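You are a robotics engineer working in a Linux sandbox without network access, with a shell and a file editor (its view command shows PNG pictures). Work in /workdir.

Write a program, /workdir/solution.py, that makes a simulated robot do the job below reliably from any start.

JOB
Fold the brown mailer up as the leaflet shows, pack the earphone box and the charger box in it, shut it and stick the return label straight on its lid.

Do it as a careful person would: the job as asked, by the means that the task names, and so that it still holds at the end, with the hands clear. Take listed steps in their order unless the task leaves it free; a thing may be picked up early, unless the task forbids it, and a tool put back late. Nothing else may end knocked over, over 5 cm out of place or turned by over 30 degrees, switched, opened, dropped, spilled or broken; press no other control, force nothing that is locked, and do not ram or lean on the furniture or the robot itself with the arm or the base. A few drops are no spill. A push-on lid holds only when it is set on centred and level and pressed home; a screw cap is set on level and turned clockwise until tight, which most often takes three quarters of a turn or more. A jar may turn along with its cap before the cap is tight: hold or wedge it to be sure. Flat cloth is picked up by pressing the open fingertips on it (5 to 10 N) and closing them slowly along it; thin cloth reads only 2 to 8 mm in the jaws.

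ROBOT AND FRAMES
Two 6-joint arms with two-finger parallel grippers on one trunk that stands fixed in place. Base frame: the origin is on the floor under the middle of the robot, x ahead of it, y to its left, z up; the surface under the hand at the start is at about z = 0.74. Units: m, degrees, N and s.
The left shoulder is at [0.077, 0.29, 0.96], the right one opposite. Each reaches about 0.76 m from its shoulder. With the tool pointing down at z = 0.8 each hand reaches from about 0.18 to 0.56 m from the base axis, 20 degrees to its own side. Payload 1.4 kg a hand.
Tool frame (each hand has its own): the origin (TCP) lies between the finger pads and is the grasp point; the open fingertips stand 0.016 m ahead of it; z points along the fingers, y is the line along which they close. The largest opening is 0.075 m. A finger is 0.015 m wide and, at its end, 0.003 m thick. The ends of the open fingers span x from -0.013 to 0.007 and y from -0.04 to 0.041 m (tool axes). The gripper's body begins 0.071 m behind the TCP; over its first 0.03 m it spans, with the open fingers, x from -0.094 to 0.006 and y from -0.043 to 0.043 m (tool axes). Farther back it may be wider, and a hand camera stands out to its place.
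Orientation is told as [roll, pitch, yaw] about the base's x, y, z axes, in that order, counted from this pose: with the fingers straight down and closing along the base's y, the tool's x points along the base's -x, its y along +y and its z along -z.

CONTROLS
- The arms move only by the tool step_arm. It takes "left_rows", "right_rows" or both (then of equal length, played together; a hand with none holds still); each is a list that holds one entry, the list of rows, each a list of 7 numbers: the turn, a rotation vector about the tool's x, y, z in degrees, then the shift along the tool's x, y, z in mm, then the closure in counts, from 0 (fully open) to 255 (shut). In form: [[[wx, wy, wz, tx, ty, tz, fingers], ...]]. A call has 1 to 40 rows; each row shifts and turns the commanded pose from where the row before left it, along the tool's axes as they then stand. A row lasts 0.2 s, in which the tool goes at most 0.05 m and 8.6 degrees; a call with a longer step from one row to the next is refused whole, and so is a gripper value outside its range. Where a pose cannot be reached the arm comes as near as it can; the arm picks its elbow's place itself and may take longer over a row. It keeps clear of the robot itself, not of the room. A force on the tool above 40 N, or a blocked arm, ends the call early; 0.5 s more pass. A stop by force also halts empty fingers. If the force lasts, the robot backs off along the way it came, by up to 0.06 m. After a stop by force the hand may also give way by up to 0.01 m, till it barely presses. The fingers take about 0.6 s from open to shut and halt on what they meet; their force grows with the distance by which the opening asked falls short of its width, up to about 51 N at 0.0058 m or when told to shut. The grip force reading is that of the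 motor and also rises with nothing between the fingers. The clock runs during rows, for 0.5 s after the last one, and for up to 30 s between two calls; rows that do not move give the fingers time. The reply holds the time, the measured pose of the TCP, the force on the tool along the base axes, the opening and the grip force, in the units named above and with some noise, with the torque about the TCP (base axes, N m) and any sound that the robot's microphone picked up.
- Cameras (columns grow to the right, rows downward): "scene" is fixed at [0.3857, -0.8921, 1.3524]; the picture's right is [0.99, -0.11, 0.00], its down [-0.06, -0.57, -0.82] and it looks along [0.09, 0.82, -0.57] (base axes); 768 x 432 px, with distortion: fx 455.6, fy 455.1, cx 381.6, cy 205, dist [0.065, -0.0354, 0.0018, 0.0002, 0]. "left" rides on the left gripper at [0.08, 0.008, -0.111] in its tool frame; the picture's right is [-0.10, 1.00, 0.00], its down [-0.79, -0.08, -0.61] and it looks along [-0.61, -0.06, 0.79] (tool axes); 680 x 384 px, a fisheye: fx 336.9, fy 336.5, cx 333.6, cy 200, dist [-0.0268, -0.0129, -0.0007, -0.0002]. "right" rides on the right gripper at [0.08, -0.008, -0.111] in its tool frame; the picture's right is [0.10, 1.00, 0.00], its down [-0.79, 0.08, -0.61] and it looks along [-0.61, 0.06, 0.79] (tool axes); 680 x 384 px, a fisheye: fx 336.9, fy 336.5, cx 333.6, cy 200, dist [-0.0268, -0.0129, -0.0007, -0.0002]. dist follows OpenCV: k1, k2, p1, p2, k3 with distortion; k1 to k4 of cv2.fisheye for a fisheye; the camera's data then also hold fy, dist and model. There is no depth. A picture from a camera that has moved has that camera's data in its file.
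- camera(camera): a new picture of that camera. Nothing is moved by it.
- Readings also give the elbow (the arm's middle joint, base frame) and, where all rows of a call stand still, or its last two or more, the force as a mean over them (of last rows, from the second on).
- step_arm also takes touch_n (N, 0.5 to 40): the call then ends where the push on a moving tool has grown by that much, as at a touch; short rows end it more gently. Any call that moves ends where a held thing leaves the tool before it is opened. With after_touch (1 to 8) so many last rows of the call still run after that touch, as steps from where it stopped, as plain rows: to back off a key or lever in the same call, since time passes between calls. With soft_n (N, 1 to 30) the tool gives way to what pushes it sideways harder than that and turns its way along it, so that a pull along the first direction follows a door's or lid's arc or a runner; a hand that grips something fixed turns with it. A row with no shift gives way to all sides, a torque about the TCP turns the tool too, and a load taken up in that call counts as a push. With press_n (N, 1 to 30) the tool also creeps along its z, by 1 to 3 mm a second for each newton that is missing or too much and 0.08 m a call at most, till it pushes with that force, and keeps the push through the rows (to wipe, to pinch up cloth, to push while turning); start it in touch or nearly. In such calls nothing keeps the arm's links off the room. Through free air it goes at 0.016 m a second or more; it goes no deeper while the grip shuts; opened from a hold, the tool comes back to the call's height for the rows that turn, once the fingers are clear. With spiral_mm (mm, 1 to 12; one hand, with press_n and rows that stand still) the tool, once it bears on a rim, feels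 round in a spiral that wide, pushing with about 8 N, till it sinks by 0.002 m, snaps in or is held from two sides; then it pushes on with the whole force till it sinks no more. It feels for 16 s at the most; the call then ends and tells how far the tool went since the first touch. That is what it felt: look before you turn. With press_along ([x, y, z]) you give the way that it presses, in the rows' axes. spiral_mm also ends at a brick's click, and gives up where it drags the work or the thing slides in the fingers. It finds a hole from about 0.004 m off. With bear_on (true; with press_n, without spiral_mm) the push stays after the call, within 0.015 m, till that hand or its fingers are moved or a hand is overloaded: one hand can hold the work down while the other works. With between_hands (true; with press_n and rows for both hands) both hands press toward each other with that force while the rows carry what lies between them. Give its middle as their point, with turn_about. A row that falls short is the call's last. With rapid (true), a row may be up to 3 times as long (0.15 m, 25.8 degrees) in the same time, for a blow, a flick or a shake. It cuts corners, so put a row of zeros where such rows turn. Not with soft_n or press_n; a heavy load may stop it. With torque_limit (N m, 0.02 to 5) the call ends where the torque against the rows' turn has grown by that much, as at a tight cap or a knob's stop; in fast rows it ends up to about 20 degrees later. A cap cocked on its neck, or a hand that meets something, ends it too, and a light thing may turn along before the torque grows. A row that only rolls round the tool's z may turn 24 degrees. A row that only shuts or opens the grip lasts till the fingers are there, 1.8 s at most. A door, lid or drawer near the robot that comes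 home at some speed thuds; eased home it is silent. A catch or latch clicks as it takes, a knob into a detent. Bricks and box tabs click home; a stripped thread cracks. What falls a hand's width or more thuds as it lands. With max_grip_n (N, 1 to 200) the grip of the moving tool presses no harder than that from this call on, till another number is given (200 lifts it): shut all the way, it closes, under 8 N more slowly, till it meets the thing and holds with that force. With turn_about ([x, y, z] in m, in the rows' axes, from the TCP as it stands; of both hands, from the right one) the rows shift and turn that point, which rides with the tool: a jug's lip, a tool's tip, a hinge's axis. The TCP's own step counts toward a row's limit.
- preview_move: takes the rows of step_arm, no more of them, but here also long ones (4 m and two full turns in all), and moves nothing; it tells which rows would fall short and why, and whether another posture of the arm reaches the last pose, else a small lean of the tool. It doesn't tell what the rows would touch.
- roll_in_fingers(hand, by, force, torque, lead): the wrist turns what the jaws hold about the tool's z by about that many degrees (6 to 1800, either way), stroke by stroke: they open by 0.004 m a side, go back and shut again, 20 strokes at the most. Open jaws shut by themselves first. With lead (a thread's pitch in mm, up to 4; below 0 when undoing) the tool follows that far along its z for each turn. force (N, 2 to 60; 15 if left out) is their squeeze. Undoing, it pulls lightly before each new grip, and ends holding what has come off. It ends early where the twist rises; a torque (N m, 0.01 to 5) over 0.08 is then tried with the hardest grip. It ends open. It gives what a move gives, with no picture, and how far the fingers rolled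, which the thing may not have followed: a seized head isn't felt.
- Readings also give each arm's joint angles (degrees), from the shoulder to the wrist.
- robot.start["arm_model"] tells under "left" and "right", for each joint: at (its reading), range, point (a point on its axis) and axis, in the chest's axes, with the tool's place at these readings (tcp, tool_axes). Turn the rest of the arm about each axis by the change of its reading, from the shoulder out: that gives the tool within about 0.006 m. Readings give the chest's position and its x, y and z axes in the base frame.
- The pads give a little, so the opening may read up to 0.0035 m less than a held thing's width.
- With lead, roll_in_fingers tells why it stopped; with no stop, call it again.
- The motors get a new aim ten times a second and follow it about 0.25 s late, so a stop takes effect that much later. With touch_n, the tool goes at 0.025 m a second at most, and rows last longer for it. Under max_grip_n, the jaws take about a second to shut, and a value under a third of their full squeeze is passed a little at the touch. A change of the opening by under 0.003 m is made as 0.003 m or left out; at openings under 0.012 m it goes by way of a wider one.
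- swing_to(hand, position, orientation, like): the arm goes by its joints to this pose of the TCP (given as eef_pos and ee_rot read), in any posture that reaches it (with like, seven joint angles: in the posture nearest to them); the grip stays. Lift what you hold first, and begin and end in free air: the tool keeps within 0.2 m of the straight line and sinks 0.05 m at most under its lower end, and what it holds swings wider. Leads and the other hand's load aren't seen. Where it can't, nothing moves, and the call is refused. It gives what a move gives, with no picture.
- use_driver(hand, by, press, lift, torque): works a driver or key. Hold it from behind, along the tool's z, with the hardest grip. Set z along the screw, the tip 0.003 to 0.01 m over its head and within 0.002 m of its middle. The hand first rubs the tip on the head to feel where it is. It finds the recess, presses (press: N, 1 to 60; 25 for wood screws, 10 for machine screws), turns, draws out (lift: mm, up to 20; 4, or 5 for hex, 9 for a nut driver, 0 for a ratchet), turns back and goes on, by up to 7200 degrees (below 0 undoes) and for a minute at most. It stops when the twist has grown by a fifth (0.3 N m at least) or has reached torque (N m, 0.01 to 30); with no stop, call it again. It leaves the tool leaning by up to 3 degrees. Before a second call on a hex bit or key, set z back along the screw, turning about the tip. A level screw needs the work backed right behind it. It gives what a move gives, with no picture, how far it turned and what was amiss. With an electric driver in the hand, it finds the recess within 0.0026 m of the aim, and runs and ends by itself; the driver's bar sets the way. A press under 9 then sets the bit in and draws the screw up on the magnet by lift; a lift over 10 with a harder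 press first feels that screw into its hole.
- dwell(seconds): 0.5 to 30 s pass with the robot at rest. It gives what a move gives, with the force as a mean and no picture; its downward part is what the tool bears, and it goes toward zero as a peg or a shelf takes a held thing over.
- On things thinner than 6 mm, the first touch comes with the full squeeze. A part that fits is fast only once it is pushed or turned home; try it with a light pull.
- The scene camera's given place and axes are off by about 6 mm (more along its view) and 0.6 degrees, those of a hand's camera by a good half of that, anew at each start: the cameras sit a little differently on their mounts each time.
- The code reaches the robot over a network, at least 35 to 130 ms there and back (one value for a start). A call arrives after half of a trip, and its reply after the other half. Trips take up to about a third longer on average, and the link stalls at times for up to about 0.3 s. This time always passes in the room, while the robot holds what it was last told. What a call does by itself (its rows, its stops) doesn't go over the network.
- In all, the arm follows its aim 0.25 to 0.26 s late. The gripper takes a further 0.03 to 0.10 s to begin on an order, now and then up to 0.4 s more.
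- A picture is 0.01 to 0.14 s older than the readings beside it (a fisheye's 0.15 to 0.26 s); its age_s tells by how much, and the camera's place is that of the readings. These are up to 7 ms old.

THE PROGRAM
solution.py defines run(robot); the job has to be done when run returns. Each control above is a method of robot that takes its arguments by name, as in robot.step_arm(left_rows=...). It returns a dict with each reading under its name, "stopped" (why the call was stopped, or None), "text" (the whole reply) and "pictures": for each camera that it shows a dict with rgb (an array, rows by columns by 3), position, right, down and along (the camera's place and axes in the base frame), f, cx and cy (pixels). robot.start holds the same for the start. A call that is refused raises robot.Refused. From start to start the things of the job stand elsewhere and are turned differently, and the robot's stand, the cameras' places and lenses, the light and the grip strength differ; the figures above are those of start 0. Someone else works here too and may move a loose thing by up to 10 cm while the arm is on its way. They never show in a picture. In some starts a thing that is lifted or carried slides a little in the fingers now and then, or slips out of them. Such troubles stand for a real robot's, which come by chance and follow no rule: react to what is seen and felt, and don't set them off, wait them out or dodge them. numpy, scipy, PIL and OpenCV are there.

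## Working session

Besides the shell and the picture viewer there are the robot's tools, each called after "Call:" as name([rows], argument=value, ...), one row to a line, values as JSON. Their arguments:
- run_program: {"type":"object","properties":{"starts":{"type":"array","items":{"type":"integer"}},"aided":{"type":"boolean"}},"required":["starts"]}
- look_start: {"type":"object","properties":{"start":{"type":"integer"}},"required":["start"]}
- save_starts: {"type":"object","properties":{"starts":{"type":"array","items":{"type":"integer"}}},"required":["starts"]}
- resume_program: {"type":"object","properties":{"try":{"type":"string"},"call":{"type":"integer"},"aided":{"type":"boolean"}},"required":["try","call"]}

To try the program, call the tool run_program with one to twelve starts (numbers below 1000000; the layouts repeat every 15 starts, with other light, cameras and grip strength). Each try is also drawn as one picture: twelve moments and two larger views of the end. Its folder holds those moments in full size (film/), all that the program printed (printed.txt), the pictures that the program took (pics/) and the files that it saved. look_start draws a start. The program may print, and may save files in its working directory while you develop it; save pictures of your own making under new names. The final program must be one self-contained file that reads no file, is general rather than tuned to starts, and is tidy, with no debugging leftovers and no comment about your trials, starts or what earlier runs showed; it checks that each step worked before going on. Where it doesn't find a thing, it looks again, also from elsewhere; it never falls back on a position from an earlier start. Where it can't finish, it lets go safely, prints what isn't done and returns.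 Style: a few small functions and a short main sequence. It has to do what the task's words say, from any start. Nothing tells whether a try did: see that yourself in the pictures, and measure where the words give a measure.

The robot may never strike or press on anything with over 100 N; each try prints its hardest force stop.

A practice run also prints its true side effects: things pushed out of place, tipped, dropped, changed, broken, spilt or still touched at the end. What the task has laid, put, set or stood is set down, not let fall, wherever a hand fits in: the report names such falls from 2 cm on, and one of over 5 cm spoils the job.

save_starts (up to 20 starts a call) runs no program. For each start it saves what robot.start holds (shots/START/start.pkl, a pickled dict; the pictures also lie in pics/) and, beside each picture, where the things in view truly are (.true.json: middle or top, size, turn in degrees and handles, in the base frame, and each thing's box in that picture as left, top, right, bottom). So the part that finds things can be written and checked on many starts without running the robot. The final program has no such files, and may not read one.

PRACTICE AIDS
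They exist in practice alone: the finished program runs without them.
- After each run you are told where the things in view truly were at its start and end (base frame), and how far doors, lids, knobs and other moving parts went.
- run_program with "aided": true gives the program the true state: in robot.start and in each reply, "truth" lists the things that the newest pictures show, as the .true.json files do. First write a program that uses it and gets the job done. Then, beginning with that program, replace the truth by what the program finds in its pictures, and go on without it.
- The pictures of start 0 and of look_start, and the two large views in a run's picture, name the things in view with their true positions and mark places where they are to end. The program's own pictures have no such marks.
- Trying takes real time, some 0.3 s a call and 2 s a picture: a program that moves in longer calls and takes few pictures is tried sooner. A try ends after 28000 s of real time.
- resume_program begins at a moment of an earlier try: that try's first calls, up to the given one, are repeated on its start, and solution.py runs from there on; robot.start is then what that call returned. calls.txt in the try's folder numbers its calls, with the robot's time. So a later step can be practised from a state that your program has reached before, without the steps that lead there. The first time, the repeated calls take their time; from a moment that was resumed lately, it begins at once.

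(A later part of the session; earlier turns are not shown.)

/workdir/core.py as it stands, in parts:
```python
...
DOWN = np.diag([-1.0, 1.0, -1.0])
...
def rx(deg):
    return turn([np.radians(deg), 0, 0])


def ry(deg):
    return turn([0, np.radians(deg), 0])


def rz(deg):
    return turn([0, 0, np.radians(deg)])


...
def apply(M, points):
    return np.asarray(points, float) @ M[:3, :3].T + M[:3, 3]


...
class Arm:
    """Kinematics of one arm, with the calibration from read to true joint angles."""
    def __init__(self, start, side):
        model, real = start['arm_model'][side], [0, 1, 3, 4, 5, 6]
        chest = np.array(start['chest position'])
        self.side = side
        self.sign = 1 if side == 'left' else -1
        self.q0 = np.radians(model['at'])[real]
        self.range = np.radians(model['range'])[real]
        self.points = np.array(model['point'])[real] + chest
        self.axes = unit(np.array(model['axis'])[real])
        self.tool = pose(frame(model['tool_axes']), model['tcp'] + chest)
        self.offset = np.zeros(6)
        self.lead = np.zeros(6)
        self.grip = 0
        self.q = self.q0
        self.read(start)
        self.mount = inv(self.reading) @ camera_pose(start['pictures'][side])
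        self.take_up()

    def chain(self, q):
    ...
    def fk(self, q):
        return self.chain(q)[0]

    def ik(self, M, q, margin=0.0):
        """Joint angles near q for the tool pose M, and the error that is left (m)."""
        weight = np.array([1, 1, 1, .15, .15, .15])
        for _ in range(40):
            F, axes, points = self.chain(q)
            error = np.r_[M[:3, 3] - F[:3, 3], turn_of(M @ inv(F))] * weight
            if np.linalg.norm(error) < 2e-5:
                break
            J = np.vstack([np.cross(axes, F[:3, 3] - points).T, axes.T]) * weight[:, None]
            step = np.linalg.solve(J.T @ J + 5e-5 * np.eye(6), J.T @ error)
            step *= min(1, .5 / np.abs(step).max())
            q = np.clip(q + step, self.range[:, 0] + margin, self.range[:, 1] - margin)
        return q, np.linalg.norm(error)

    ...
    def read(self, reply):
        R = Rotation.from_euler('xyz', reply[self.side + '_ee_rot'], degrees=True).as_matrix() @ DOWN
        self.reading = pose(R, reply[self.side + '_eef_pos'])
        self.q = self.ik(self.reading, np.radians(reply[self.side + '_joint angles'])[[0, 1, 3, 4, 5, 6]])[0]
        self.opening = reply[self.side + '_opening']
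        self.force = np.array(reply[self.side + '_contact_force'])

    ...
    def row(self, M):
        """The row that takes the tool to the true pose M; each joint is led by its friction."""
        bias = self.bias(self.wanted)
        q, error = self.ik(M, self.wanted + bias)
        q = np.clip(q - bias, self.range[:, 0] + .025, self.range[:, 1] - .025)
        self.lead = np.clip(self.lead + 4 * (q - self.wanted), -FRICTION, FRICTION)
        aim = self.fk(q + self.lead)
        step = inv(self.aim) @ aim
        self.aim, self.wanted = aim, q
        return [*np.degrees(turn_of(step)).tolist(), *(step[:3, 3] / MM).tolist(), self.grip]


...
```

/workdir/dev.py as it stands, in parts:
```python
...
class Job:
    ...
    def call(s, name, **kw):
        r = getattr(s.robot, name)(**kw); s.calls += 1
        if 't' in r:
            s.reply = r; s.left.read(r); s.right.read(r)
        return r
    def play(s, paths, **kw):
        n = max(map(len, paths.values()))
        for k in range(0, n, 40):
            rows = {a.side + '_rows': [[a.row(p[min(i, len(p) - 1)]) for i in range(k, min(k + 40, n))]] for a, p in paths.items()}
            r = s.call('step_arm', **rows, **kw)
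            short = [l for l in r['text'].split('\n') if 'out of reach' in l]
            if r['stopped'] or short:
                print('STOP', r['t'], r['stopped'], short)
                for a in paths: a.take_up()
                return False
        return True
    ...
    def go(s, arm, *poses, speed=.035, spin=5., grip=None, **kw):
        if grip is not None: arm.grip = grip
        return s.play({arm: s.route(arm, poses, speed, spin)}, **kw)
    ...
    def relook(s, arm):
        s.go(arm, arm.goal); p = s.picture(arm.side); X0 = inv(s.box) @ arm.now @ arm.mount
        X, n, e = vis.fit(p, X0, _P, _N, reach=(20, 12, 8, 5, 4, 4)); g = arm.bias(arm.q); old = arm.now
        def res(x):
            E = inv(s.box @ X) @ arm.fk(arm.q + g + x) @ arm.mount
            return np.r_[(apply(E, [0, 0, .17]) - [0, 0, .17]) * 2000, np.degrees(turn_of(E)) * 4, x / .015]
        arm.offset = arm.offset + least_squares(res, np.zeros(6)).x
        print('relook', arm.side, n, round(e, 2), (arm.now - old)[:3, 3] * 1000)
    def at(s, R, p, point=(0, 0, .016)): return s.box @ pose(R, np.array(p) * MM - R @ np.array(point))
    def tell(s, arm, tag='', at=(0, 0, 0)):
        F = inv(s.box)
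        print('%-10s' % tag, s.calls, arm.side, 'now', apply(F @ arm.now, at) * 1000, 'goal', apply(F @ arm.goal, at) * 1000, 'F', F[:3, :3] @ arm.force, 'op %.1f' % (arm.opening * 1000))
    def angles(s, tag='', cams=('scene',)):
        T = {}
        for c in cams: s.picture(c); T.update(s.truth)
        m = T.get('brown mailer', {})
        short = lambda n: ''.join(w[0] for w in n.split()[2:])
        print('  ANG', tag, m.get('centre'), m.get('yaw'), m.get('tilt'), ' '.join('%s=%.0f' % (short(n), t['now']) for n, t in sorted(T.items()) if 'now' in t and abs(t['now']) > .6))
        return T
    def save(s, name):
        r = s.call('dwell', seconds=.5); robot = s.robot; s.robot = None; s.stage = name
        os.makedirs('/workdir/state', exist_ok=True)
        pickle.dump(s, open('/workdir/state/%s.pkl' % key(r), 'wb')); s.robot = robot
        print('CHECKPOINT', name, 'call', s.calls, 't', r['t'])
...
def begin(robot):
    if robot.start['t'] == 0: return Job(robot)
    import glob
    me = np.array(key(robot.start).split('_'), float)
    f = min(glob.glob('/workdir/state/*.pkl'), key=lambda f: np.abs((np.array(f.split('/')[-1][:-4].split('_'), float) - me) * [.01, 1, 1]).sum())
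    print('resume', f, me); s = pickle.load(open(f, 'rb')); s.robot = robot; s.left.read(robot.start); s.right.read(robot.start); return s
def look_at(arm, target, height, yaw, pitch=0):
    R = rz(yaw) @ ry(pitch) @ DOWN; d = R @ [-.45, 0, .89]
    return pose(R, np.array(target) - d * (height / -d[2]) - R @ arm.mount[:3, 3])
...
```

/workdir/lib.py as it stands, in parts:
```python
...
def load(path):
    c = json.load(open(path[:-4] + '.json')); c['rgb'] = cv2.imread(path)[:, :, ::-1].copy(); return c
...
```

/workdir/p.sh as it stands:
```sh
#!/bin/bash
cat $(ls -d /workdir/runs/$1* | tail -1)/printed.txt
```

View /workdir/pics/a.png

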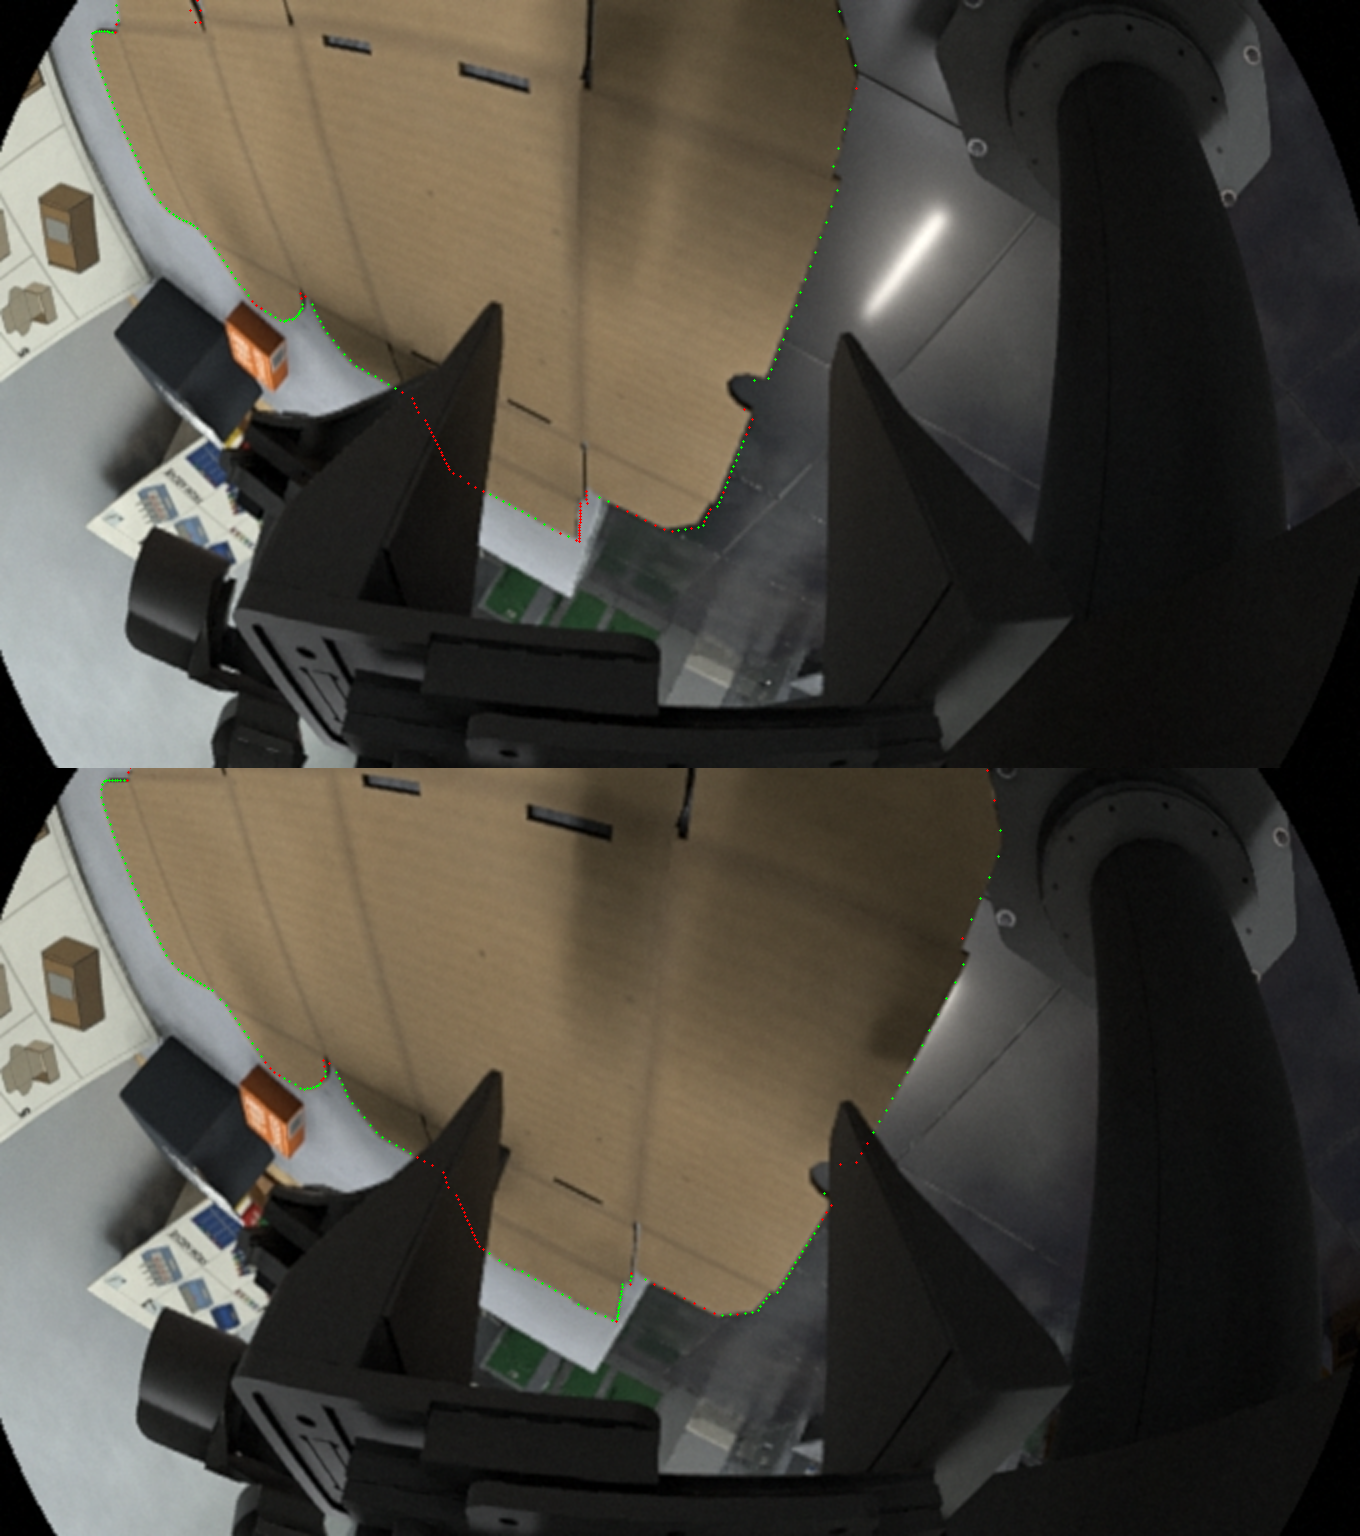

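```bash
cd /workdir && python3 - <<'E'
s=open('/workdir/dev.py').read()
s=s.replace("""            s.reply = r; s.left.read(r); s.right.read(r)
""","""            s.reply = r; s.left.read(r); s.right.read(r)
            with open('trace.pkl', 'ab') as f: pickle.dump((s.calls, r['t'], [(a.q, a.wanted + a.lead, a.force, r[a.side + '_ft_torque'], a.now) for a in (s.left, s.right)]), f)
            if 'sound' in r['text'] or 'click' in r['text']: print('  SOUND', r['t'], [l for l in r['text'].split('\\n') if 'sound' in l or 'click' in l])
""")
open('/workdir/dev.py','w').write(s)
E
cat > solution.py <<'E'
import sys; sys.path.insert(0,'/workdir')
from dev import *
def run(robot):
    s=begin(robot)
    L,R=s.left,s.right; B=s.at
    FWD=rz(90)@DOWN   # body toward the lid
    tip=(0,0,.016)
    Lr=ry(-20)@FWD
    s.go(L,B(Lr,(-75,10,40)),grip=255); s.go(L,B(Lr,(-75,10,-14)),speed=.012)
    Rr=rx(30)@ry(15)@rz(90)@FWD; f=(0.006,.0385,.016)
    s.go(R,B(Rr,(60,-135,30),f),grip=0); s.relook(R)
    s.go(R,B(Rr,(60,-138,-15),f),speed=.008); s.tell(R,'down',f)
    s.go(R,B(Rr,(60,-100,-15),f),speed=.008); s.tell(R,'push',f); s.angles('',('right',))
    arc=lambda a,r:(60,-56.5-r*np.cos(np.radians(a)),1.5+r*np.sin(np.radians(a)))
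    for a in [0,15,30,45,60,75,90,105]:
        s.go(R,B(Rr,arc(a,42),f),speed=.008); s.tell(R,'arc %d'%a,f); s.angles('',('right',))
    s.go(R,B(Rr,(60,-90,100),f)); s.go(R,B(Rr,(60,-130,100),f),grip=255); s.angles('free',('right','scene'))
    s.call('dwell',seconds=10); s.angles('10s')
    s.save('fw')
E
```

```text
(no output)
```

Call:
resume_program(try="runs/006_start4", call=16, aided=true)

```text
start 4: the program ran to its end; ended at 67 s after 31 calls; force stops 0; side effects: return box is still touched; picture: runs/009_start4/film.png
truly, at the start (base frame, m): brown mailer middle [0.382, -0.039, 0.741], turned -83.0 degrees; earphone box middle [0.483, 0.298, 0.749], turned 139.0 degrees; brown mailer inside top [0.386, -0.039, 0.743], turned -83.0 degrees; charger box middle [0.584, 0.175, 0.75], turned -110.0 degrees; return label middle [0.659, 0.264, 0.815], turned -93.0 degrees; brown mailer front wall middle [0.293, -0.05, 0.741], turned to -0.0 degrees (shut 90.0, open 0.0); brown mailer right front ear middle [0.307, -0.164, 0.741], turned to -0.0 degrees (shut 90.0, open 0.0); brown mailer right outer wall middle [0.396, -0.165, 0.741], turned to -0.0 degrees (shut 90.0, open 0.0); brown mailer right wall top middle [0.4, -0.202, 0.741], turned to 0.0 degrees (shut 90.0, open 0.0); brown mailer back wall middle [0.471, -0.029, 0.741], turned to -0.0 degrees (shut 90.0, open 0.0); brown mailer left front ear middle [0.28, 0.065, 0.741], turned to -0.0 degrees (shut 90.0, open 0.0); brown mailer right back ear middle [0.483, -0.143, 0.741], turned to 0.0 degrees (shut 90.0, open 0.0); brown mailer right inner wall middle [0.405, -0.238, 0.741], turned to 0.0 degrees (shut 90.0, open 0.0); brown mailer left outer wall middle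 [0.367, 0.087, 0.741], turned to -0.0 degrees (shut 90.0, open 0.0); brown mailer left wall top middle [0.363, 0.124, 0.741], turned to 0.0 degrees (shut 90.0, open 0.0); brown mailer left back ear middle [0.457, 0.085, 0.741], turned to 0.0 degrees (shut 90.0, open 0.0)
truly, at the end (base frame, m): brown mailer middle [0.391, -0.045, 0.741], turned -79.0 degrees; earphone box middle [0.483, 0.298, 0.749], turned 139.0 degrees; brown mailer inside top [0.395, -0.044, 0.743], turned -79.0 degrees; charger box middle [0.584, 0.175, 0.75], turned -110.0 degrees; return label middle [0.659, 0.264, 0.815], turned -93.0 degrees; brown mailer left outer wall middle [0.367, 0.08, 0.742], turned to 0.4 degrees (shut 90.0, open 0.0); brown mailer left wall top middle [0.36, 0.116, 0.742], turned to 0.0 degrees (shut 90.0, open 0.0); brown mailer left back ear middle [0.456, 0.085, 0.742], turned to 1.2 degrees (shut 90.0, open 0.0); brown mailer left front ear middle [0.282, 0.051, 0.742], turned to 1.3 degrees (shut 90.0, open 0.0); brown mailer back wall middle [0.48, -0.028, 0.742], turned to 0.0 degrees (shut 90.0, open 0.0); brown mailer left inner wall middle [0.353, 0.151, 0.742], turned to 0.0 degrees (shut 90.0, open 0.0); brown mailer front wall middle [0.303, -0.062, 0.742], turned to 0.3 degrees (shut 90.0, open 0.0); brown mailer right front ear middle [0.326, -0.175, 0.742], turned to 0.0 degrees (shut 90.0, open 0.0); brown mailer left lid wing middle [0.546, 0.094, 0.742], turned to 1.3 degrees (shut 90.0, open 0.0); brown mailer lid middle [0.566, -0.011, 0.742], turned to -0.0 degrees (shut 90.0, open 0.0); brown mailer right outer wall middle [0.416, -0.17, 0.742], turned to 0.2 degrees (shut 90.0, open 0.0)
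truly, parts that move: brown mailer front wall turns from 90 (shut) to 0 (open) degrees: -0 at the start, -0 to 5.2 on the way, 0.3 at the end; brown mailer right front ear turns from 90 (shut) to 0 (open) degrees: -0 at the start, -0 to -0 on the way, 0 at the end; brown mailer right outer wall turns from 90 (shut) to 0 (open) degrees: -0 at the start, -0.2 to 0.2 on the way, 0.2 at the end; brown mailer right wall top turns from 90 (shut) to 0 (open) degrees: 0 at the start, -0.2 to 0 on the way, -0.2 at the end; brown mailer back wall turns from 90 (shut) to 0 (open) degrees: -0 at the start, -0 to -0 on the way, 0 at the end; brown mailer left front ear turns from 90 (shut) to 0 (open) degrees: -0 at the start, -0 to 1.3 on the way, 1.3 at the end; brown mailer right back ear turns from 90 (shut) to 0 (open) degrees: 0 at the start, 0 to 0 on the way, -0 at the end; brown mailer right inner wall turns from 90 (shut) to 0 (open) degrees: 0 at the start, 0 to 0 on the way, -0 at the end
resume /workdir/state/30.6_0.3051_-0.2958.pkl [30.6  0.3 -0.3]
relook right 168 0.24 [  2.2 -10.3  -4.7]
STOP 41.6 None ["right hand out of reach, approached as far as the arm can: row 3 (row 3: the arm would meet the robot's body; short by 0.007 m and 0.0 degrees)"]
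down       22 right now [  70.9 -137.3   14.7] goal [  70.9 -137.3   14.7] F [-0.3 -0.2  1.8] op 74.9
push       23 right now [  66.3 -108.   -21.2] goal [ 60.  -99.9 -15. ] F [ 1.1 -2.7  0.7] op 74.9
  ANG  [0.383, -0.041, 0.741] -83.0 0 
arc 0      25 right now [  68.9 -108.1   -6.3] goal [ 60.1 -98.7   1.4] F [-0.2 -1.5 -2.5] op 74.9
  ANG  [0.386, -0.043, 0.742] -81.0 1 fw=4 lbe=1 low=1
arc 15     27 right now [  69.8 -108.5    3.5] goal [ 60.1 -97.2  12.3] F [ 0.3 -0.1 -2.2] op 74.9
  ANG  [0.388, -0.044, 0.744] -80.0 1 fw=5 lbe=1 lfe=1 llw=1 low=1
arc 30     29 right now [  69.7 -105.1   13.8] goal [ 60.1 -93.   22.4] F [-0.8 -0.3 -1.4] op 74.9
  ANG  [0.391, -0.045, 0.741] -79.0 0 lbe=1 lfe=1 llw=1
arc 45     31 right now [ 61.4 -86.5  29.6] goal [ 60.1 -86.3  31.1] F [-0.8 -0.3 -1.9] op 74.9
  ANG  [0.391, -0.045, 0.741] -79.0 0 lbe=1 lfe=1 llw=1
arc 60     33 right now [ 60.7 -78.1  36.1] goal [ 60.1 -77.6  37.8] F [ 0.3 -0.  -0.9] op 74.9
  ANG  [0.391, -0.045, 0.741] -79.0 0 lbe=1 lfe=1 llw=1
arc 75     35 right now [ 61.2 -68.6  39.2] goal [ 60.1 -67.5  42. ] F [ 0.6 -1.2  0.2] op 74.9
  ANG  [0.391, -0.045, 0.741] -79.0 0 lbe=1 lfe=1 llw=1
arc 90     37 right now [ 61.2 -58.2  40.8] goal [ 60.  -56.6  43.4] F [ 0.7 -1.5  0.3] op 74.9
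  ANG  [0.391, -0.045, 0.741] -79.0 0 lbe=1 lfe=1 llw=1
arc 105    39 right now [ 60.6 -46.1  39.6] goal [ 60.  -45.7  42. ] F [ 0.1 -1.1 -0.7] op 74.9
  ANG  [0.391, -0.045, 0.741] -79.0 0 lbe=1 lfe=1
  ANG free [0.391, -0.045, 0.741] -79.0 0 lbe=1 lfe=1 llw=1
  ANG 10s [0.391, -0.045, 0.741] -79.0 0 lbe=1 lfe=1 llw=1
CHECKPOINT fw call 47 t 66.8
```

```bash
cd /workdir && cat > t7.py <<'E'
from dev import *
np.set_printoptions(precision=2)
st=pickle.load(open('shots/4/start.pkl','rb')); A=[Arm(st,'left'),Arm(st,'right')]
f=open('runs/009_start4/trace.pkl','rb'); X=[];Y=[]
while 1:
    try: n,t,d=pickle.load(f)
    except EOFError: break
    for k,(a,(q,qc,F,tq,now)) in enumerate(zip(A,d)):
        if k==1 and n>21: continue
        M,ax,p=a.chain(q); J=np.vstack([np.cross(ax,M[:3,3]-p).T,ax.T]); tau=-J.T@np.r_[F,tq]
        X.append(qc-q);Y.append(tau)
        if n in(18,19,20,25): print(n,k,np.degrees(qc-q),tau,F)
X=np.array(X);Y=np.array(Y); print((X*Y).sum(0)/(X*X).sum(0))
E
python3 t7.py
```

```text
18 0 [ 0.28  2.81  0.38 -2.32  0.66  0.28] [ 0.33  1.93  0.15 -0.58  0.27  0.01] [-2.   2.7  6.6]
18 1 [-0.1  -0.54 -0.64  0.54 -0.29 -0.35] [ 0.04 -0.17 -0.22 -0.04  0.   -0.02] [-0.2 -0.1 -0.7]
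19 0 [ 0.31  2.77  0.4  -2.34  0.8   0.28] [ 0.66  2.33  0.53 -0.46  0.22 -0.01] [-1.1  3.   7.4]
19 1 [ 0.58  0.94  0.89 -1.96 -0.71 -1.22] [ 0.19  0.5   0.54  0.22 -0.22  0.08] [ 0.7 -0.2  1.9]
20 0 [ 0.35  2.77  0.36 -2.25  0.89  0.3 ] [ 0.45  2.27  0.37 -0.53  0.31  0.01] [-1.7  2.9  7.4]
20 1 [ 0.57  0.97  0.86 -1.96 -0.71 -1.23] [ 0.05  0.33  0.16  0.06 -0.12 -0.01] [-0.4 -0.4  1.5]
25 0 [ 0.36  2.69  0.34 -1.69  1.2   0.24] [ 0.46  2.41  0.54 -0.45  0.33 -0.02] [-1.5  2.7  7.6]
[59.64 53.05 60.26 10.44 13.   -0.93]
```

```bash
cd /workdir && cat > t8.py <<'E'
from dev import *
np.set_printoptions(precision=2)
for i in [8,4,13]:
    st,log=pickle.load(open(f'runs/005_start{i}/log.pkl','rb'))
    for h in ['left','right']:
        a=Arm(st,h); X=[];Y=[]
        for n,c,r,cmd in log:
            if n!=h: continue
            a.read(r); qc=a.ik(cmd,a.q)[0]; M,ax,p=a.chain(a.q); J=np.vstack([np.cross(ax,M[:3,3]-p).T,ax.T])
            tau=-J.T@np.r_[a.force,r[h+'_ft_torque']]
            if np.abs(qc-a.q).max()<.025: X.append(qc-a.q); Y.append(tau)
        X=np.array(X);Y=np.array(Y)
        if len(X)>3: print(i,h,len(X),(X*Y).sum(0)/(X*X).sum(0),Y.mean(0))
        odd=set(l for n,c,r,cmd in log for l in r['text'].split('\n') if not l.startswith(('left_','right_','chest','t:')) and 'allow' not in l)
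    print(odd)
E
python3 t8.py; cat runs/009_start4/calls.txt | sed -n 16,24p
```

```text
8 left 14 [-13.6   -4.62  45.25 -16.43   5.91   3.36] [-0.01 -0.06  0.02  0.03  0.01 -0.01]
8 right 5 [ 18.2   -3.65  41.81 -32.59 -10.11   1.81] [ 0.1  -0.06  0.01  0.05  0.01 -0.  ]
set()
4 left 14 [ -5.64 -11.47  43.12 -30.18   0.64  -0.16] [ 0.1  -0.05  0.1   0.1  -0.02 -0.01]
4 right 21 [ 12.98  -7.26  49.37 -25.46   3.07   2.41] [ 0.03 -0.04  0.   -0.01 -0.02  0.02]
set()
13 left 4 [ 40.53 -12.7   11.3   -1.34 -11.13  -4.29] [-0.   -0.1  -0.43 -0.42  0.01 -0.04]
set()
16 30.6 s dwell
17 33.1 s step_arm
18 34.6 s step_arm
19 39.5 s step_arm
20 40.2 s step_arm
21 40.3 s camera
22 41.6 s step_arm
23 43.6 s step_arm
24 43.7 s camera
```

```bash
cd /workdir && python3 - <<'E'
s=open('/workdir/dev.py').read()
s=s.replace("""            if 'sound' in r['text'] or 'click' in r['text']: print('  SOUND', r['t'], [l for l in r['text'].split('\\n') if 'sound' in l or 'click' in l])
""","""            odd = [l for l in r['text'].split('\\n') if not l.startswith(('left_', 'right_', 'chest', 't:')) and 'allow' not in l]
            if odd: print('  NOTE', s.calls, r['t'], odd)
""").replace("                print('STOP', r['t'], r['stopped'], short)\n","")
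s=s.replace("s.left.read(robot.start); s.right.read(robot.start); return s","s.left.read(robot.start); s.right.read(robot.start)\n    for a in (s.left, s.right): a.__dict__.setdefault('push', np.zeros(3))\n    return s")
s=s.replace("    def at(s,","""    def errs(s, arm):
        M, ax, p = arm.chain(arm.q); J = np.vstack([np.cross(ax, M[:3, 3] - p).T, ax.T]); r = s.reply
        qa = arm.ik(arm.aim, arm.q)[0]
        print('   err', np.array2string(np.degrees(qa - arm.q), precision=2), 'tau', np.array2string(-J.T @ np.r_[r.get(arm.side + '_mean force', arm.force), r[arm.side + '_ft_torque']], precision=2), 'lead', np.sign(arm.lead))
    def at(s,""")
open('/workdir/dev.py','w').write(s)
s=open('/workdir/core.py').read()
s=s.replace("SAG =","STIFFNESS = np.array([70, 55, 55, 13, 13, 10.])\nSAG =")
s=s.replace("        self.grip = 0\n","        self.push = np.zeros(3)\n        self.grip = 0\n")
s=s.replace("        aim = self.fk(q + self.lead)\n","""        F, axes, points = self.chain(q)
        load = np.cross(axes, apply(F, (0, 0, .016)) - points) @ self.push / STIFFNESS
        aim = self.fk(q + self.lead + load)
""")
open('/workdir/core.py','w').write(s)
E
cat > solution.py <<'E'
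import sys; sys.path.insert(0,'/workdir')
from dev import *
def run(robot):
    s=begin(robot)
    L,R=s.left,s.right; B=s.at
    FWD=rz(90)@DOWN   # body toward the lid
    tip=(0,0,.016)
    Lr=ry(-30)@DOWN
    s.go(L,B(Lr,(-50,0,40)),grip=0); s.relook(L); s.errs(L); s.go(L,B(Lr,(-50,0,5)),speed=.012); s.errs(L)
    for F in [4,8,12,16]:
        L.push=np.array([0,0,-F]); s.go(L,L.goal,L.goal,L.goal); s.tell(L,'hold',tip); s.errs(L)
    Rr=ry(25)@FWD; f=(0,-.0385,.016)
    s.go(R,B(Rr,(240,0,25),f),grip=0); s.relook(R); s.errs(R)
    s.go(R,B(Rr,(238,0,-3),f),speed=.008); s.tell(R,'down',f)
    s.go(R,B(Rr,(212,0,-1),f),speed=.008); s.tell(R,'push',f); s.errs(R)
    for p in [(208,0,25),(200,0,45),(185,0,62),(170,0,72),(150,0,75),(130,0,70),(110,0,62),(90,0,55)]:
        s.go(R,B(Rr,p,f),speed=.008); s.tell(R,'arc',f); s.angles('',('right',))
    s.go(R,B(Rr,(200,0,70),f),B(Rr,(260,0,100),f)); s.angles('free',('right','scene'))
    s.call('dwell',seconds=10); s.angles('10s',('right',))
    s.save('side')
E
```

```text
(no output)
```

Call:
resume_program(try="runs/006_start4", call=16, aided=true)

```text
start 4: the program ran to its end; ended at 72 s after 35 calls; force stops 0; side effects: return box is still touched; picture: runs/010_start4/film.png
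truly, at the start (base frame, m): brown mailer middle [0.382, -0.039, 0.741], turned -83.0 degrees; earphone box middle [0.483, 0.298, 0.749], turned 139.0 degrees; brown mailer inside top [0.386, -0.039, 0.743], turned -83.0 degrees; charger box middle [0.584, 0.175, 0.75], turned -110.0 degrees; return label middle [0.659, 0.264, 0.815], turned -93.0 degrees; brown mailer front wall middle [0.293, -0.05, 0.741], turned to -0.0 degrees (shut 90.0, open 0.0); brown mailer right front ear middle [0.307, -0.164, 0.741], turned to -0.0 degrees (shut 90.0, open 0.0); brown mailer right outer wall middle [0.396, -0.165, 0.741], turned to -0.0 degrees (shut 90.0, open 0.0); brown mailer right wall top middle [0.4, -0.202, 0.741], turned to 0.0 degrees (shut 90.0, open 0.0); brown mailer back wall middle [0.471, -0.029, 0.741], turned to -0.0 degrees (shut 90.0, open 0.0); brown mailer left front ear middle [0.28, 0.065, 0.741], turned to -0.0 degrees (shut 90.0, open 0.0); brown mailer right back ear middle [0.483, -0.143, 0.741], turned to 0.0 degrees (shut 90.0, open 0.0); brown mailer right inner wall middle [0.405, -0.238, 0.741], turned to 0.0 degrees (shut 90.0, open 0.0); brown mailer left outer wall middle [0.367, 0.087, 0.741], turned to -0.0 degrees (shut 90.0, open 0.0); brown mailer left wall top middle [0.363, 0.124, 0.741], turned to 0.0 degrees (shut 90.0, open 0.0); brown mailer left back ear middle [0.457, 0.085, 0.741], turned to 0.0 degrees (shut 90.0, open 0.0)
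truly, at the end (base frame, m): brown mailer middle [0.382, -0.039, 0.741], turned -83.0 degrees; earphone box middle [0.483, 0.298, 0.749], turned 139.0 degrees; brown mailer inside top [0.386, -0.039, 0.743], turned -83.0 degrees; charger box middle [0.584, 0.175, 0.75], turned -110.0 degrees; return label middle [0.659, 0.264, 0.815], turned -93.0 degrees; brown mailer left outer wall middle [0.367, 0.087, 0.741], turned to 0.0 degrees (shut 90.0, open 0.0); brown mailer left front ear middle [0.281, 0.065, 0.742], turned to 0.0 degrees (shut 90.0, open 0.0); brown mailer front wall middle [0.293, -0.05, 0.742], turned to 0.0 degrees (shut 90.0, open 0.0); brown mailer left wall top middle [0.363, 0.123, 0.742], turned to -0.0 degrees (shut 90.0, open 0.0); brown mailer left back ear middle [0.457, 0.085, 0.742], turned to 0.0 degrees (shut 90.0, open 0.0); brown mailer back wall middle [0.471, -0.029, 0.741], turned to 0.0 degrees (shut 90.0, open 0.0); brown mailer right inner wall middle [0.405, -0.238, 0.742], turned to 0.1 degrees (shut 90.0, open 0.0); brown mailer left inner wall middle [0.359, 0.159, 0.742], turned to -0.0 degrees (shut 90.0, open 0.0); brown mailer right wall top middle [0.401, -0.202, 0.742], turned to -0.1 degrees (shut 90.0, open 0.0); brown mailer right outer wall middle [0.396, -0.166, 0.742], turned to 0.1 degrees (shut 90.0, open 0.0); brown mailer left lid wing middle [0.547, 0.087, 0.741], turned to 0.0 degrees (shut 90.0, open 0.0)
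truly, parts that move: brown mailer front wall turns from 90 (shut) to 0 (open) degrees: -0 at the start, -0 to -0 on the way, 0 at the end; brown mailer right front ear turns from 90 (shut) to 0 (open) degrees: -0 at the start, -0 to -0 on the way, -0 at the end; brown mailer right outer wall turns from 90 (shut) to 0 (open) degrees: -0 at the start, -0 to 2.9 on the way, 0.1 at the end; brown mailer right wall top turns from 90 (shut) to 0 (open) degrees: 0 at the start, -0.1 to 5 on the way, -0.1 at the end; brown mailer back wall turns from 90 (shut) to 0 (open) degrees: -0 at the start, -0 to -0 on the way, 0 at the end; brown mailer left front ear turns from 90 (shut) to 0 (open) degrees: -0 at the start, -0 to -0 on the way, 0 at the end; brown mailer right back ear turns from 90 (shut) to 0 (open) degrees: 0 at the start, 0 to 0 on the way, 0 at the end; brown mailer right inner wall turns from 90 (shut) to 0 (open) degrees: 0 at the start, 0 to 4.7 on the way, 0.1 at the end
0.01] lead [ 1.  1.  1. -1.  1.  1.]
hold       21 left now [-51.3  -2.3   5.5] goal [-49.9   0.1   5.1] F [-1.4 -0.1  8.1] op 74.9
   err [0.15 2.83 1.04 1.06 1.01 0.51] tau [0.11 2.91 1.6  0.39 0.14 0.06] lead [ 1.  1.  1. -1.  1.  1.]
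hold       22 left now [-51.6  -2.9   4.4] goal [-49.9   0.1   5.1] F [-0.8 -0.6 14. ] op 74.9
   err [0.1  4.43 2.05 2.57 1.54 0.48] tau [0.15 5.57 3.05 0.7  0.29 0.08] lead [ 1.  1.  1. -1.  1.  1.]
hold       23 left now [-51.8  -3.9   3.1] goal [-49.9   0.1   5.1] F [-2.6 -0.1 21.3] op 74.9
   err [0.03 6.01 3.07 4.01 2.14 0.46] tau [0.18 8.02 4.37 1.   0.48 0.05] lead [ 1.  1.  1. -1.  1.  1.]
hold       24 left now [-54.8  -8.4  -0.9] goal [-49.9   0.1   5.1] F [-2.  -0.7 26.1] op 74.9
   err [0.07 7.48 3.57 5.38 3.15 0.61] tau [ 0.33 10.18  5.51  1.29  0.52  0.07] lead [ 1.  1.  1. -1.  1.  1.]
relook right 220 0.29 [3.5 8.2 5.9]
   err [-0.32  1.03 -0.75  0.21 -0.73 -0.54] tau [-0.18 -0.23 -0.75 -0.52  0.04 -0.03] lead [-1.  1. -1. -1. -1. -1.]
down       28 right now [237.8   0.3   0.4] goal [238.    0.1  -3. ] F [0.7 0.6 4.7] op 74.9
push       29 right now [228.3   2.    1.9] goal [212.  -0.  -1.] F [5.1 1.2 3.7] op 74.9
   err [ 1.4  -0.06  0.83 -0.76 -3.05  1.06] tau [ 1.8   1.54  1.24  0.25 -0.79  0.17] lead [ 1. -1.  1. -1. -1.  1.]
arc        30 right now [226.4   1.   21.7] goal [208.   -0.1  25. ] F [ 3.8 -0.4 -0.5] op 74.9
  ANG  [0.382, -0.039, 0.741] -83.0 0 riw=5 row=3 rwt=5
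arc        32 right now [200.4  -0.5  42.5] goal [200.   -0.1  45. ] F [ 0.1  0.2 -1.2] op 74.9
  ANG  [0.382, -0.039, 0.741] -83.0 0 
arc        34 right now [185.6  -0.1  60.9] goal [185.   -0.1  62. ] F [ 0.8 -0.1  0. ] op 74.9
  ANG  [0.382, -0.039, 0.741] -83.0 0 
arc        36 right now [170.4  -0.4  70.7] goal [170.   -0.1  72. ] F [-0.6  0.5 -1.9] op 74.9
  ANG  [0.382, -0.039, 0.741] -83.0 0 
arc        38 right now [149.8   2.4  75.2] goal [150.   -0.1  75. ] F [ 0.2  1.3 -0.9] op 74.9
  ANG  [0.382, -0.039, 0.741] -83.0 0 
arc        40 right now [130.1  -0.5  69.6] goal [130.  -0.  70.] F [-1.  -0.4  1. ] op 74.9
  ANG  [0.382, -0.039, 0.741] -83.0 0 
arc        42 right now [109.7  -1.3  60.8] goal [110.  -0.  62.] F [-0.1  1.1  0.6] op 74.9
  ANG  [0.382, -0.039, 0.741] -83.0 0 
arc        44 right now [90.1 -2.8 53.4] goal [90. -0. 55.] F [-0.6 -0.9  0.7] op 74.9
  ANG  [0.382, -0.039, 0.741] -83.0 0 
  ANG free [0.382, -0.039, 0.741] -83.0 0 
  ANG 10s [0.382, -0.039, 0.741] -83.0 0 
CHECKPOINT side call 51 t 71.9
```

```bash
cd /workdir && ./p.sh | head -24
```

```text
resume /workdir/state/30.6_0.3051_-0.2958.pkl [30.6  0.3 -0.3]
relook left 191 0.3 [2.7 4.9 0.3]
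   err [ 0.08  0.82 -0.64 -0.52 -0.53 -0.47] tau [-0.06 -0.07 -0.54 -0.37  0.03 -0.05] lead [ 1.  1. -1. -1. -1. -1.]
   err [ 0.24  1.19  0.07 -0.38  0.56  0.55] tau [ 0.16  0.07 -0.1  -0.11 -0.06 -0.01] lead [ 1.  1.  1. -1.  1.  1.]
hold       21 left now [-51.3  -2.3   5.5] goal [-49.9   0.1   5.1] F [-1.4 -0.1  8.1] op 74.9
   err [0.15 2.83 1.04 1.06 1.01 0.51] tau [0.11 2.91 1.6  0.39 0.14 0.06] lead [ 1.  1.  1. -1.  1.  1.]
hold       22 left now [-51.6  -2.9   4.4] goal [-49.9   0.1   5.1] F [-0.8 -0.6 14. ] op 74.9
   err [0.1  4.43 2.05 2.57 1.54 0.48] tau [0.15 5.57 3.05 0.7  0.29 0.08] lead [ 1.  1.  1. -1.  1.  1.]
hold       23 left now [-51.8  -3.9   3.1] goal [-49.9   0.1   5.1] F [-2.6 -0.1 21.3] op 74.9
   err [0.03 6.01 3.07 4.01 2.14 0.46] tau [0.18 8.02 4.37 1.   0.48 0.05] lead [ 1.  1.  1. -1.  1.  1.]
hold       24 left now [-54.8  -8.4  -0.9] goal [-49.9   0.1   5.1] F [-2.  -0.7 26.1] op 74.9
   err [0.07 7.48 3.57 5.38 3.15 0.61] tau [ 0.33 10.18  5.51  1.29  0.52  0.07] lead [ 1.  1.  1. -1.  1.  1.]
relook right 220 0.29 [3.5 8.2 5.9]
   err [-0.32  1.03 -0.75  0.21 -0.73 -0.54] tau [-0.18 -0.23 -0.75 -0.52  0.04 -0.03] lead [-1.  1. -1. -1. -1. -1.]
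down       28 right now [237.8   0.3   0.4] goal [238.    0.1  -3. ] F [0.7 0.6 4.7] op 74.9
push       29 right now [228.3   2.    1.9] goal [212.  -0.  -1.] F [5.1 1.2 3.7] op 74.9
   err [ 1.4  -0.06  0.83 -0.76 -3.05  1.06] tau [ 1.8   1.54  1.24  0.25 -0.79  0.17] lead [ 1. -1.  1. -1. -1.  1.]
arc        30 right now [226.4   1.   21.7] goal [208.   -0.1  25. ] F [ 3.8 -0.4 -0.5] op 74.9
  ANG  [0.382, -0.039, 0.741] -83.0 0 riw=5 row=3 rwt=5
arc        32 right now [200.4  -0.5  42.5] goal [200.   -0.1  45. ] F [ 0.1  0.2 -1.2] op 74.9
  ANG  [0.382, -0.039, 0.741] -83.0 0 
arc        34 right now [185.6  -0.1  60.9] goal [185.   -0.1  62. ] F [ 0.8 -0.1  0. ] op 74.9
  ANG  [0.382, -0.039, 0.741] -83.0 0 
arc        36 right now [170.4  -0.4  70.7] goal [170.   -0.1  72. ] F [-0.6  0.5 -1.9] op 74.9
```

```bash
cd /workdir && sed -i 's/STIFFNESS = np.array(\[70, 55, 55, 13, 13, 10.\])/STIFFNESS = np.array([80, 80, 80, 10, 10, 10.])/' core.py
cat > solution.py <<'E'
import sys; sys.path.insert(0,'/workdir')
from dev import *
def run(robot):
    s=begin(robot)
    L,R=s.left,s.right; B=s.at
    FWD=rz(90)@DOWN   # body toward the lid
    tip=(0,0,.016); X=s.box[:3,0]
    Lr=ry(-30)@DOWN
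    s.go(L,B(Lr,(-50,0,40)),grip=0); s.relook(L); s.go(L,B(Lr,(-50,0,5)),speed=.012)
    L.push=np.array([0,0,-22]); s.go(L,L.goal,L.goal,L.goal); s.tell(L,'hold',tip)
    Rr=ry(25)@FWD; f=(0,-.0385,.016)
    s.go(R,B(Rr,(240,0,25),f),grip=0); s.relook(R)
    s.go(R,B(Rr,(236,0,-1),f),speed=.008); s.tell(R,'down',f)
    s.go(R,B(Rr,(230,0,-1),f),speed=.008)
    R.push=-X*9; s.go(R,R.goal,R.goal);s.tell(R,'push',f)
    for p,F in [((229,0,10),9),((227,0,20),9),((224,0,32),8),((218,0,44),6),((208,0,56),5),((190,0,66),4),((170,0,70),3),((150,0,70),2),((130,0,66),2),((110,0,60),2),((90,0,55),2)]:
        R.push=-X*F
        s.go(R,B(Rr,p,f),speed=.006); s.tell(R,'arc',f); s.angles('',('right',))
    R.push=X*0
    s.go(R,B(Rr,(200,0,70),f),B(Rr,(260,0,100),f)); s.angles('free',('right','scene'))
    s.call('dwell',seconds=10); s.angles('10s',('right',))
    s.save('side')
E
```

```text
(no output)
```

Call:
resume_program(try="runs/006_start4", call=16, aided=true)

```text
start 4: the program crashed; ended at 37 s after 5 calls; force stops 0; side effects: return box is still touched; picture: runs/011_start4/film.png
truly, at the start (base frame, m): brown mailer middle [0.382, -0.039, 0.741], turned -83.0 degrees; earphone box middle [0.483, 0.298, 0.749], turned 139.0 degrees; brown mailer inside top [0.386, -0.039, 0.743], turned -83.0 degrees; charger box middle [0.584, 0.175, 0.75], turned -110.0 degrees; return label middle [0.659, 0.264, 0.815], turned -93.0 degrees; brown mailer front wall middle [0.293, -0.05, 0.741], turned to -0.0 degrees (shut 90.0, open 0.0); brown mailer right front ear middle [0.307, -0.164, 0.741], turned to -0.0 degrees (shut 90.0, open 0.0); brown mailer right outer wall middle [0.396, -0.165, 0.741], turned to -0.0 degrees (shut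 90.0, open 0.0); brown mailer right wall top middle [0.4, -0.202, 0.741], turned to 0.0 degrees (shut 90.0, open 0.0); brown mailer back wall middle [0.471, -0.029, 0.741], turned to -0.0 degrees (shut 90.0, open 0.0); brown mailer left front ear middle [0.28, 0.065, 0.741], turned to -0.0 degrees (shut 90.0, open 0.0); brown mailer right back ear middle [0.483, -0.143, 0.741], turned to 0.0 degrees (shut 90.0, open 0.0); brown mailer right inner wall middle [0.405, -0.238, 0.741], turned to 0.0 degrees (shut 90.0, open 0.0); brown mailer left outer wall middle [0.367, 0.087, 0.741], turned to -0.0 degrees (shut 90.0, open 0.0); brown mailer left wall top middle [0.363, 0.124, 0.741], turned to 0.0 degrees (shut 90.0, open 0.0); brown mailer left back ear middle [0.457, 0.085, 0.741], turned to 0.0 degrees (shut 90.0, open 0.0)
truly, at the end (base frame, m): brown mailer middle [0.382, -0.039, 0.741], turned -83.0 degrees; earphone box middle [0.483, 0.298, 0.749], turned 139.0 degrees; brown mailer inside top [0.386, -0.039, 0.743], turned -83.0 degrees; charger box middle [0.584, 0.175, 0.75], turned -110.0 degrees; return label middle [0.659, 0.264, 0.815], turned -93.0 degrees; brown mailer left outer wall middle [0.367, 0.087, 0.742], turned to 0.0 degrees (shut 90.0, open 0.0); brown mailer left front ear middle [0.281, 0.065, 0.742], turned to 0.0 degrees (shut 90.0, open 0.0); brown mailer front wall middle [0.293, -0.05, 0.742], turned to -0.0 degrees (shut 90.0, open 0.0); brown mailer left wall top middle [0.363, 0.123, 0.742], turned to -0.0 degrees (shut 90.0, open 0.0); brown mailer left back ear middle [0.457, 0.085, 0.742], turned to 0.0 degrees (shut 90.0, open 0.0); brown mailer back wall middle [0.471, -0.029, 0.741], turned to 0.0 degrees (shut 90.0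, open 0.0); brown mailer left inner wall middle [0.359, 0.159, 0.742], turned to -0.0 degrees (shut 90.0, open 0.0); brown mailer right outer wall middle [0.396, -0.166, 0.742], turned to -0.0 degrees (shut 90.0, open 0.0); brown mailer left lid wing middle [0.547, 0.087, 0.742], turned to 0.0 degrees (shut 90.0, open 0.0); brown mailer lid middle [0.559, -0.019, 0.742], turned to -0.0 degrees (shut 90.0, open 0.0); brown mailer right front ear middle [0.307, -0.164, 0.742], turned to -0.0 degrees (shut 90.0, open 0.0)
truly, parts that move: brown mailer front wall turns from 90 (shut) to 0 (open) degrees: -0 at the start, -0 to -0 on the way, -0 at the end; brown mailer right front ear turns from 90 (shut) to 0 (open) degrees: -0 at the start, -0 to -0 on the way, -0 at the end; brown mailer right outer wall turns from 90 (shut) to 0 (open) degrees: -0 at the start, -0 to -0 on the way, -0 at the end; brown mailer right wall top turns from 90 (shut) to 0 (open) degrees: 0 at the start, 0 to 0 on the way, 0 at the end; brown mailer back wall turns from 90 (shut) to 0 (open) degrees: -0 at the start, -0 to -0 on the way, 0 at the end; brown mailer left front ear turns from 90 (shut) to 0 (open) degrees: -0 at the start, -0 to -0 on the way, 0 at the end; brown mailer right back ear turns from 90 (shut) to 0 (open) degrees: 0 at the start, 0 to 0 on the way, 0 at the end; brown mailer right inner wall turns from 90 (shut) to 0 (open) degrees: 0 at the start, 0 to 0 on the way, 0 at the end
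resume /workdir/state/30.6_0.3051_-0.2958.pkl [30.6  0.3 -0.3]
relook left 190 0.29 [3.1 5.5 0.4]
Traceback (most recent call last):
  File "solution.py", line 10, in run
    L.push=np.array([0,0,-22]); s.go(L,L.goal,L.goal,L.goal); s.tell(L,'hold',tip)
                                ~~~~^^^^^^^^^^^^^^^^^^^^^^^^
  File "/workdir/dev.py", line 39, in go
    return s.play({arm: s.route(arm, poses, speed, spin)}, **kw)
           ~~~~~~^^^^^^^^^^^^^^^^^^^^^^^^^^^^^^^^^^^^^^^^^^^^^^^
  File "/workdir/dev.py", line 25, in play
    r = s.call('step_arm', **rows, **kw)
  File "/workdir/dev.py", line 14, in call
    r = getattr(s.robot, name)(**kw); s.calls += 1
Refused: row 1 steps farther than a row can; nothing moved
```

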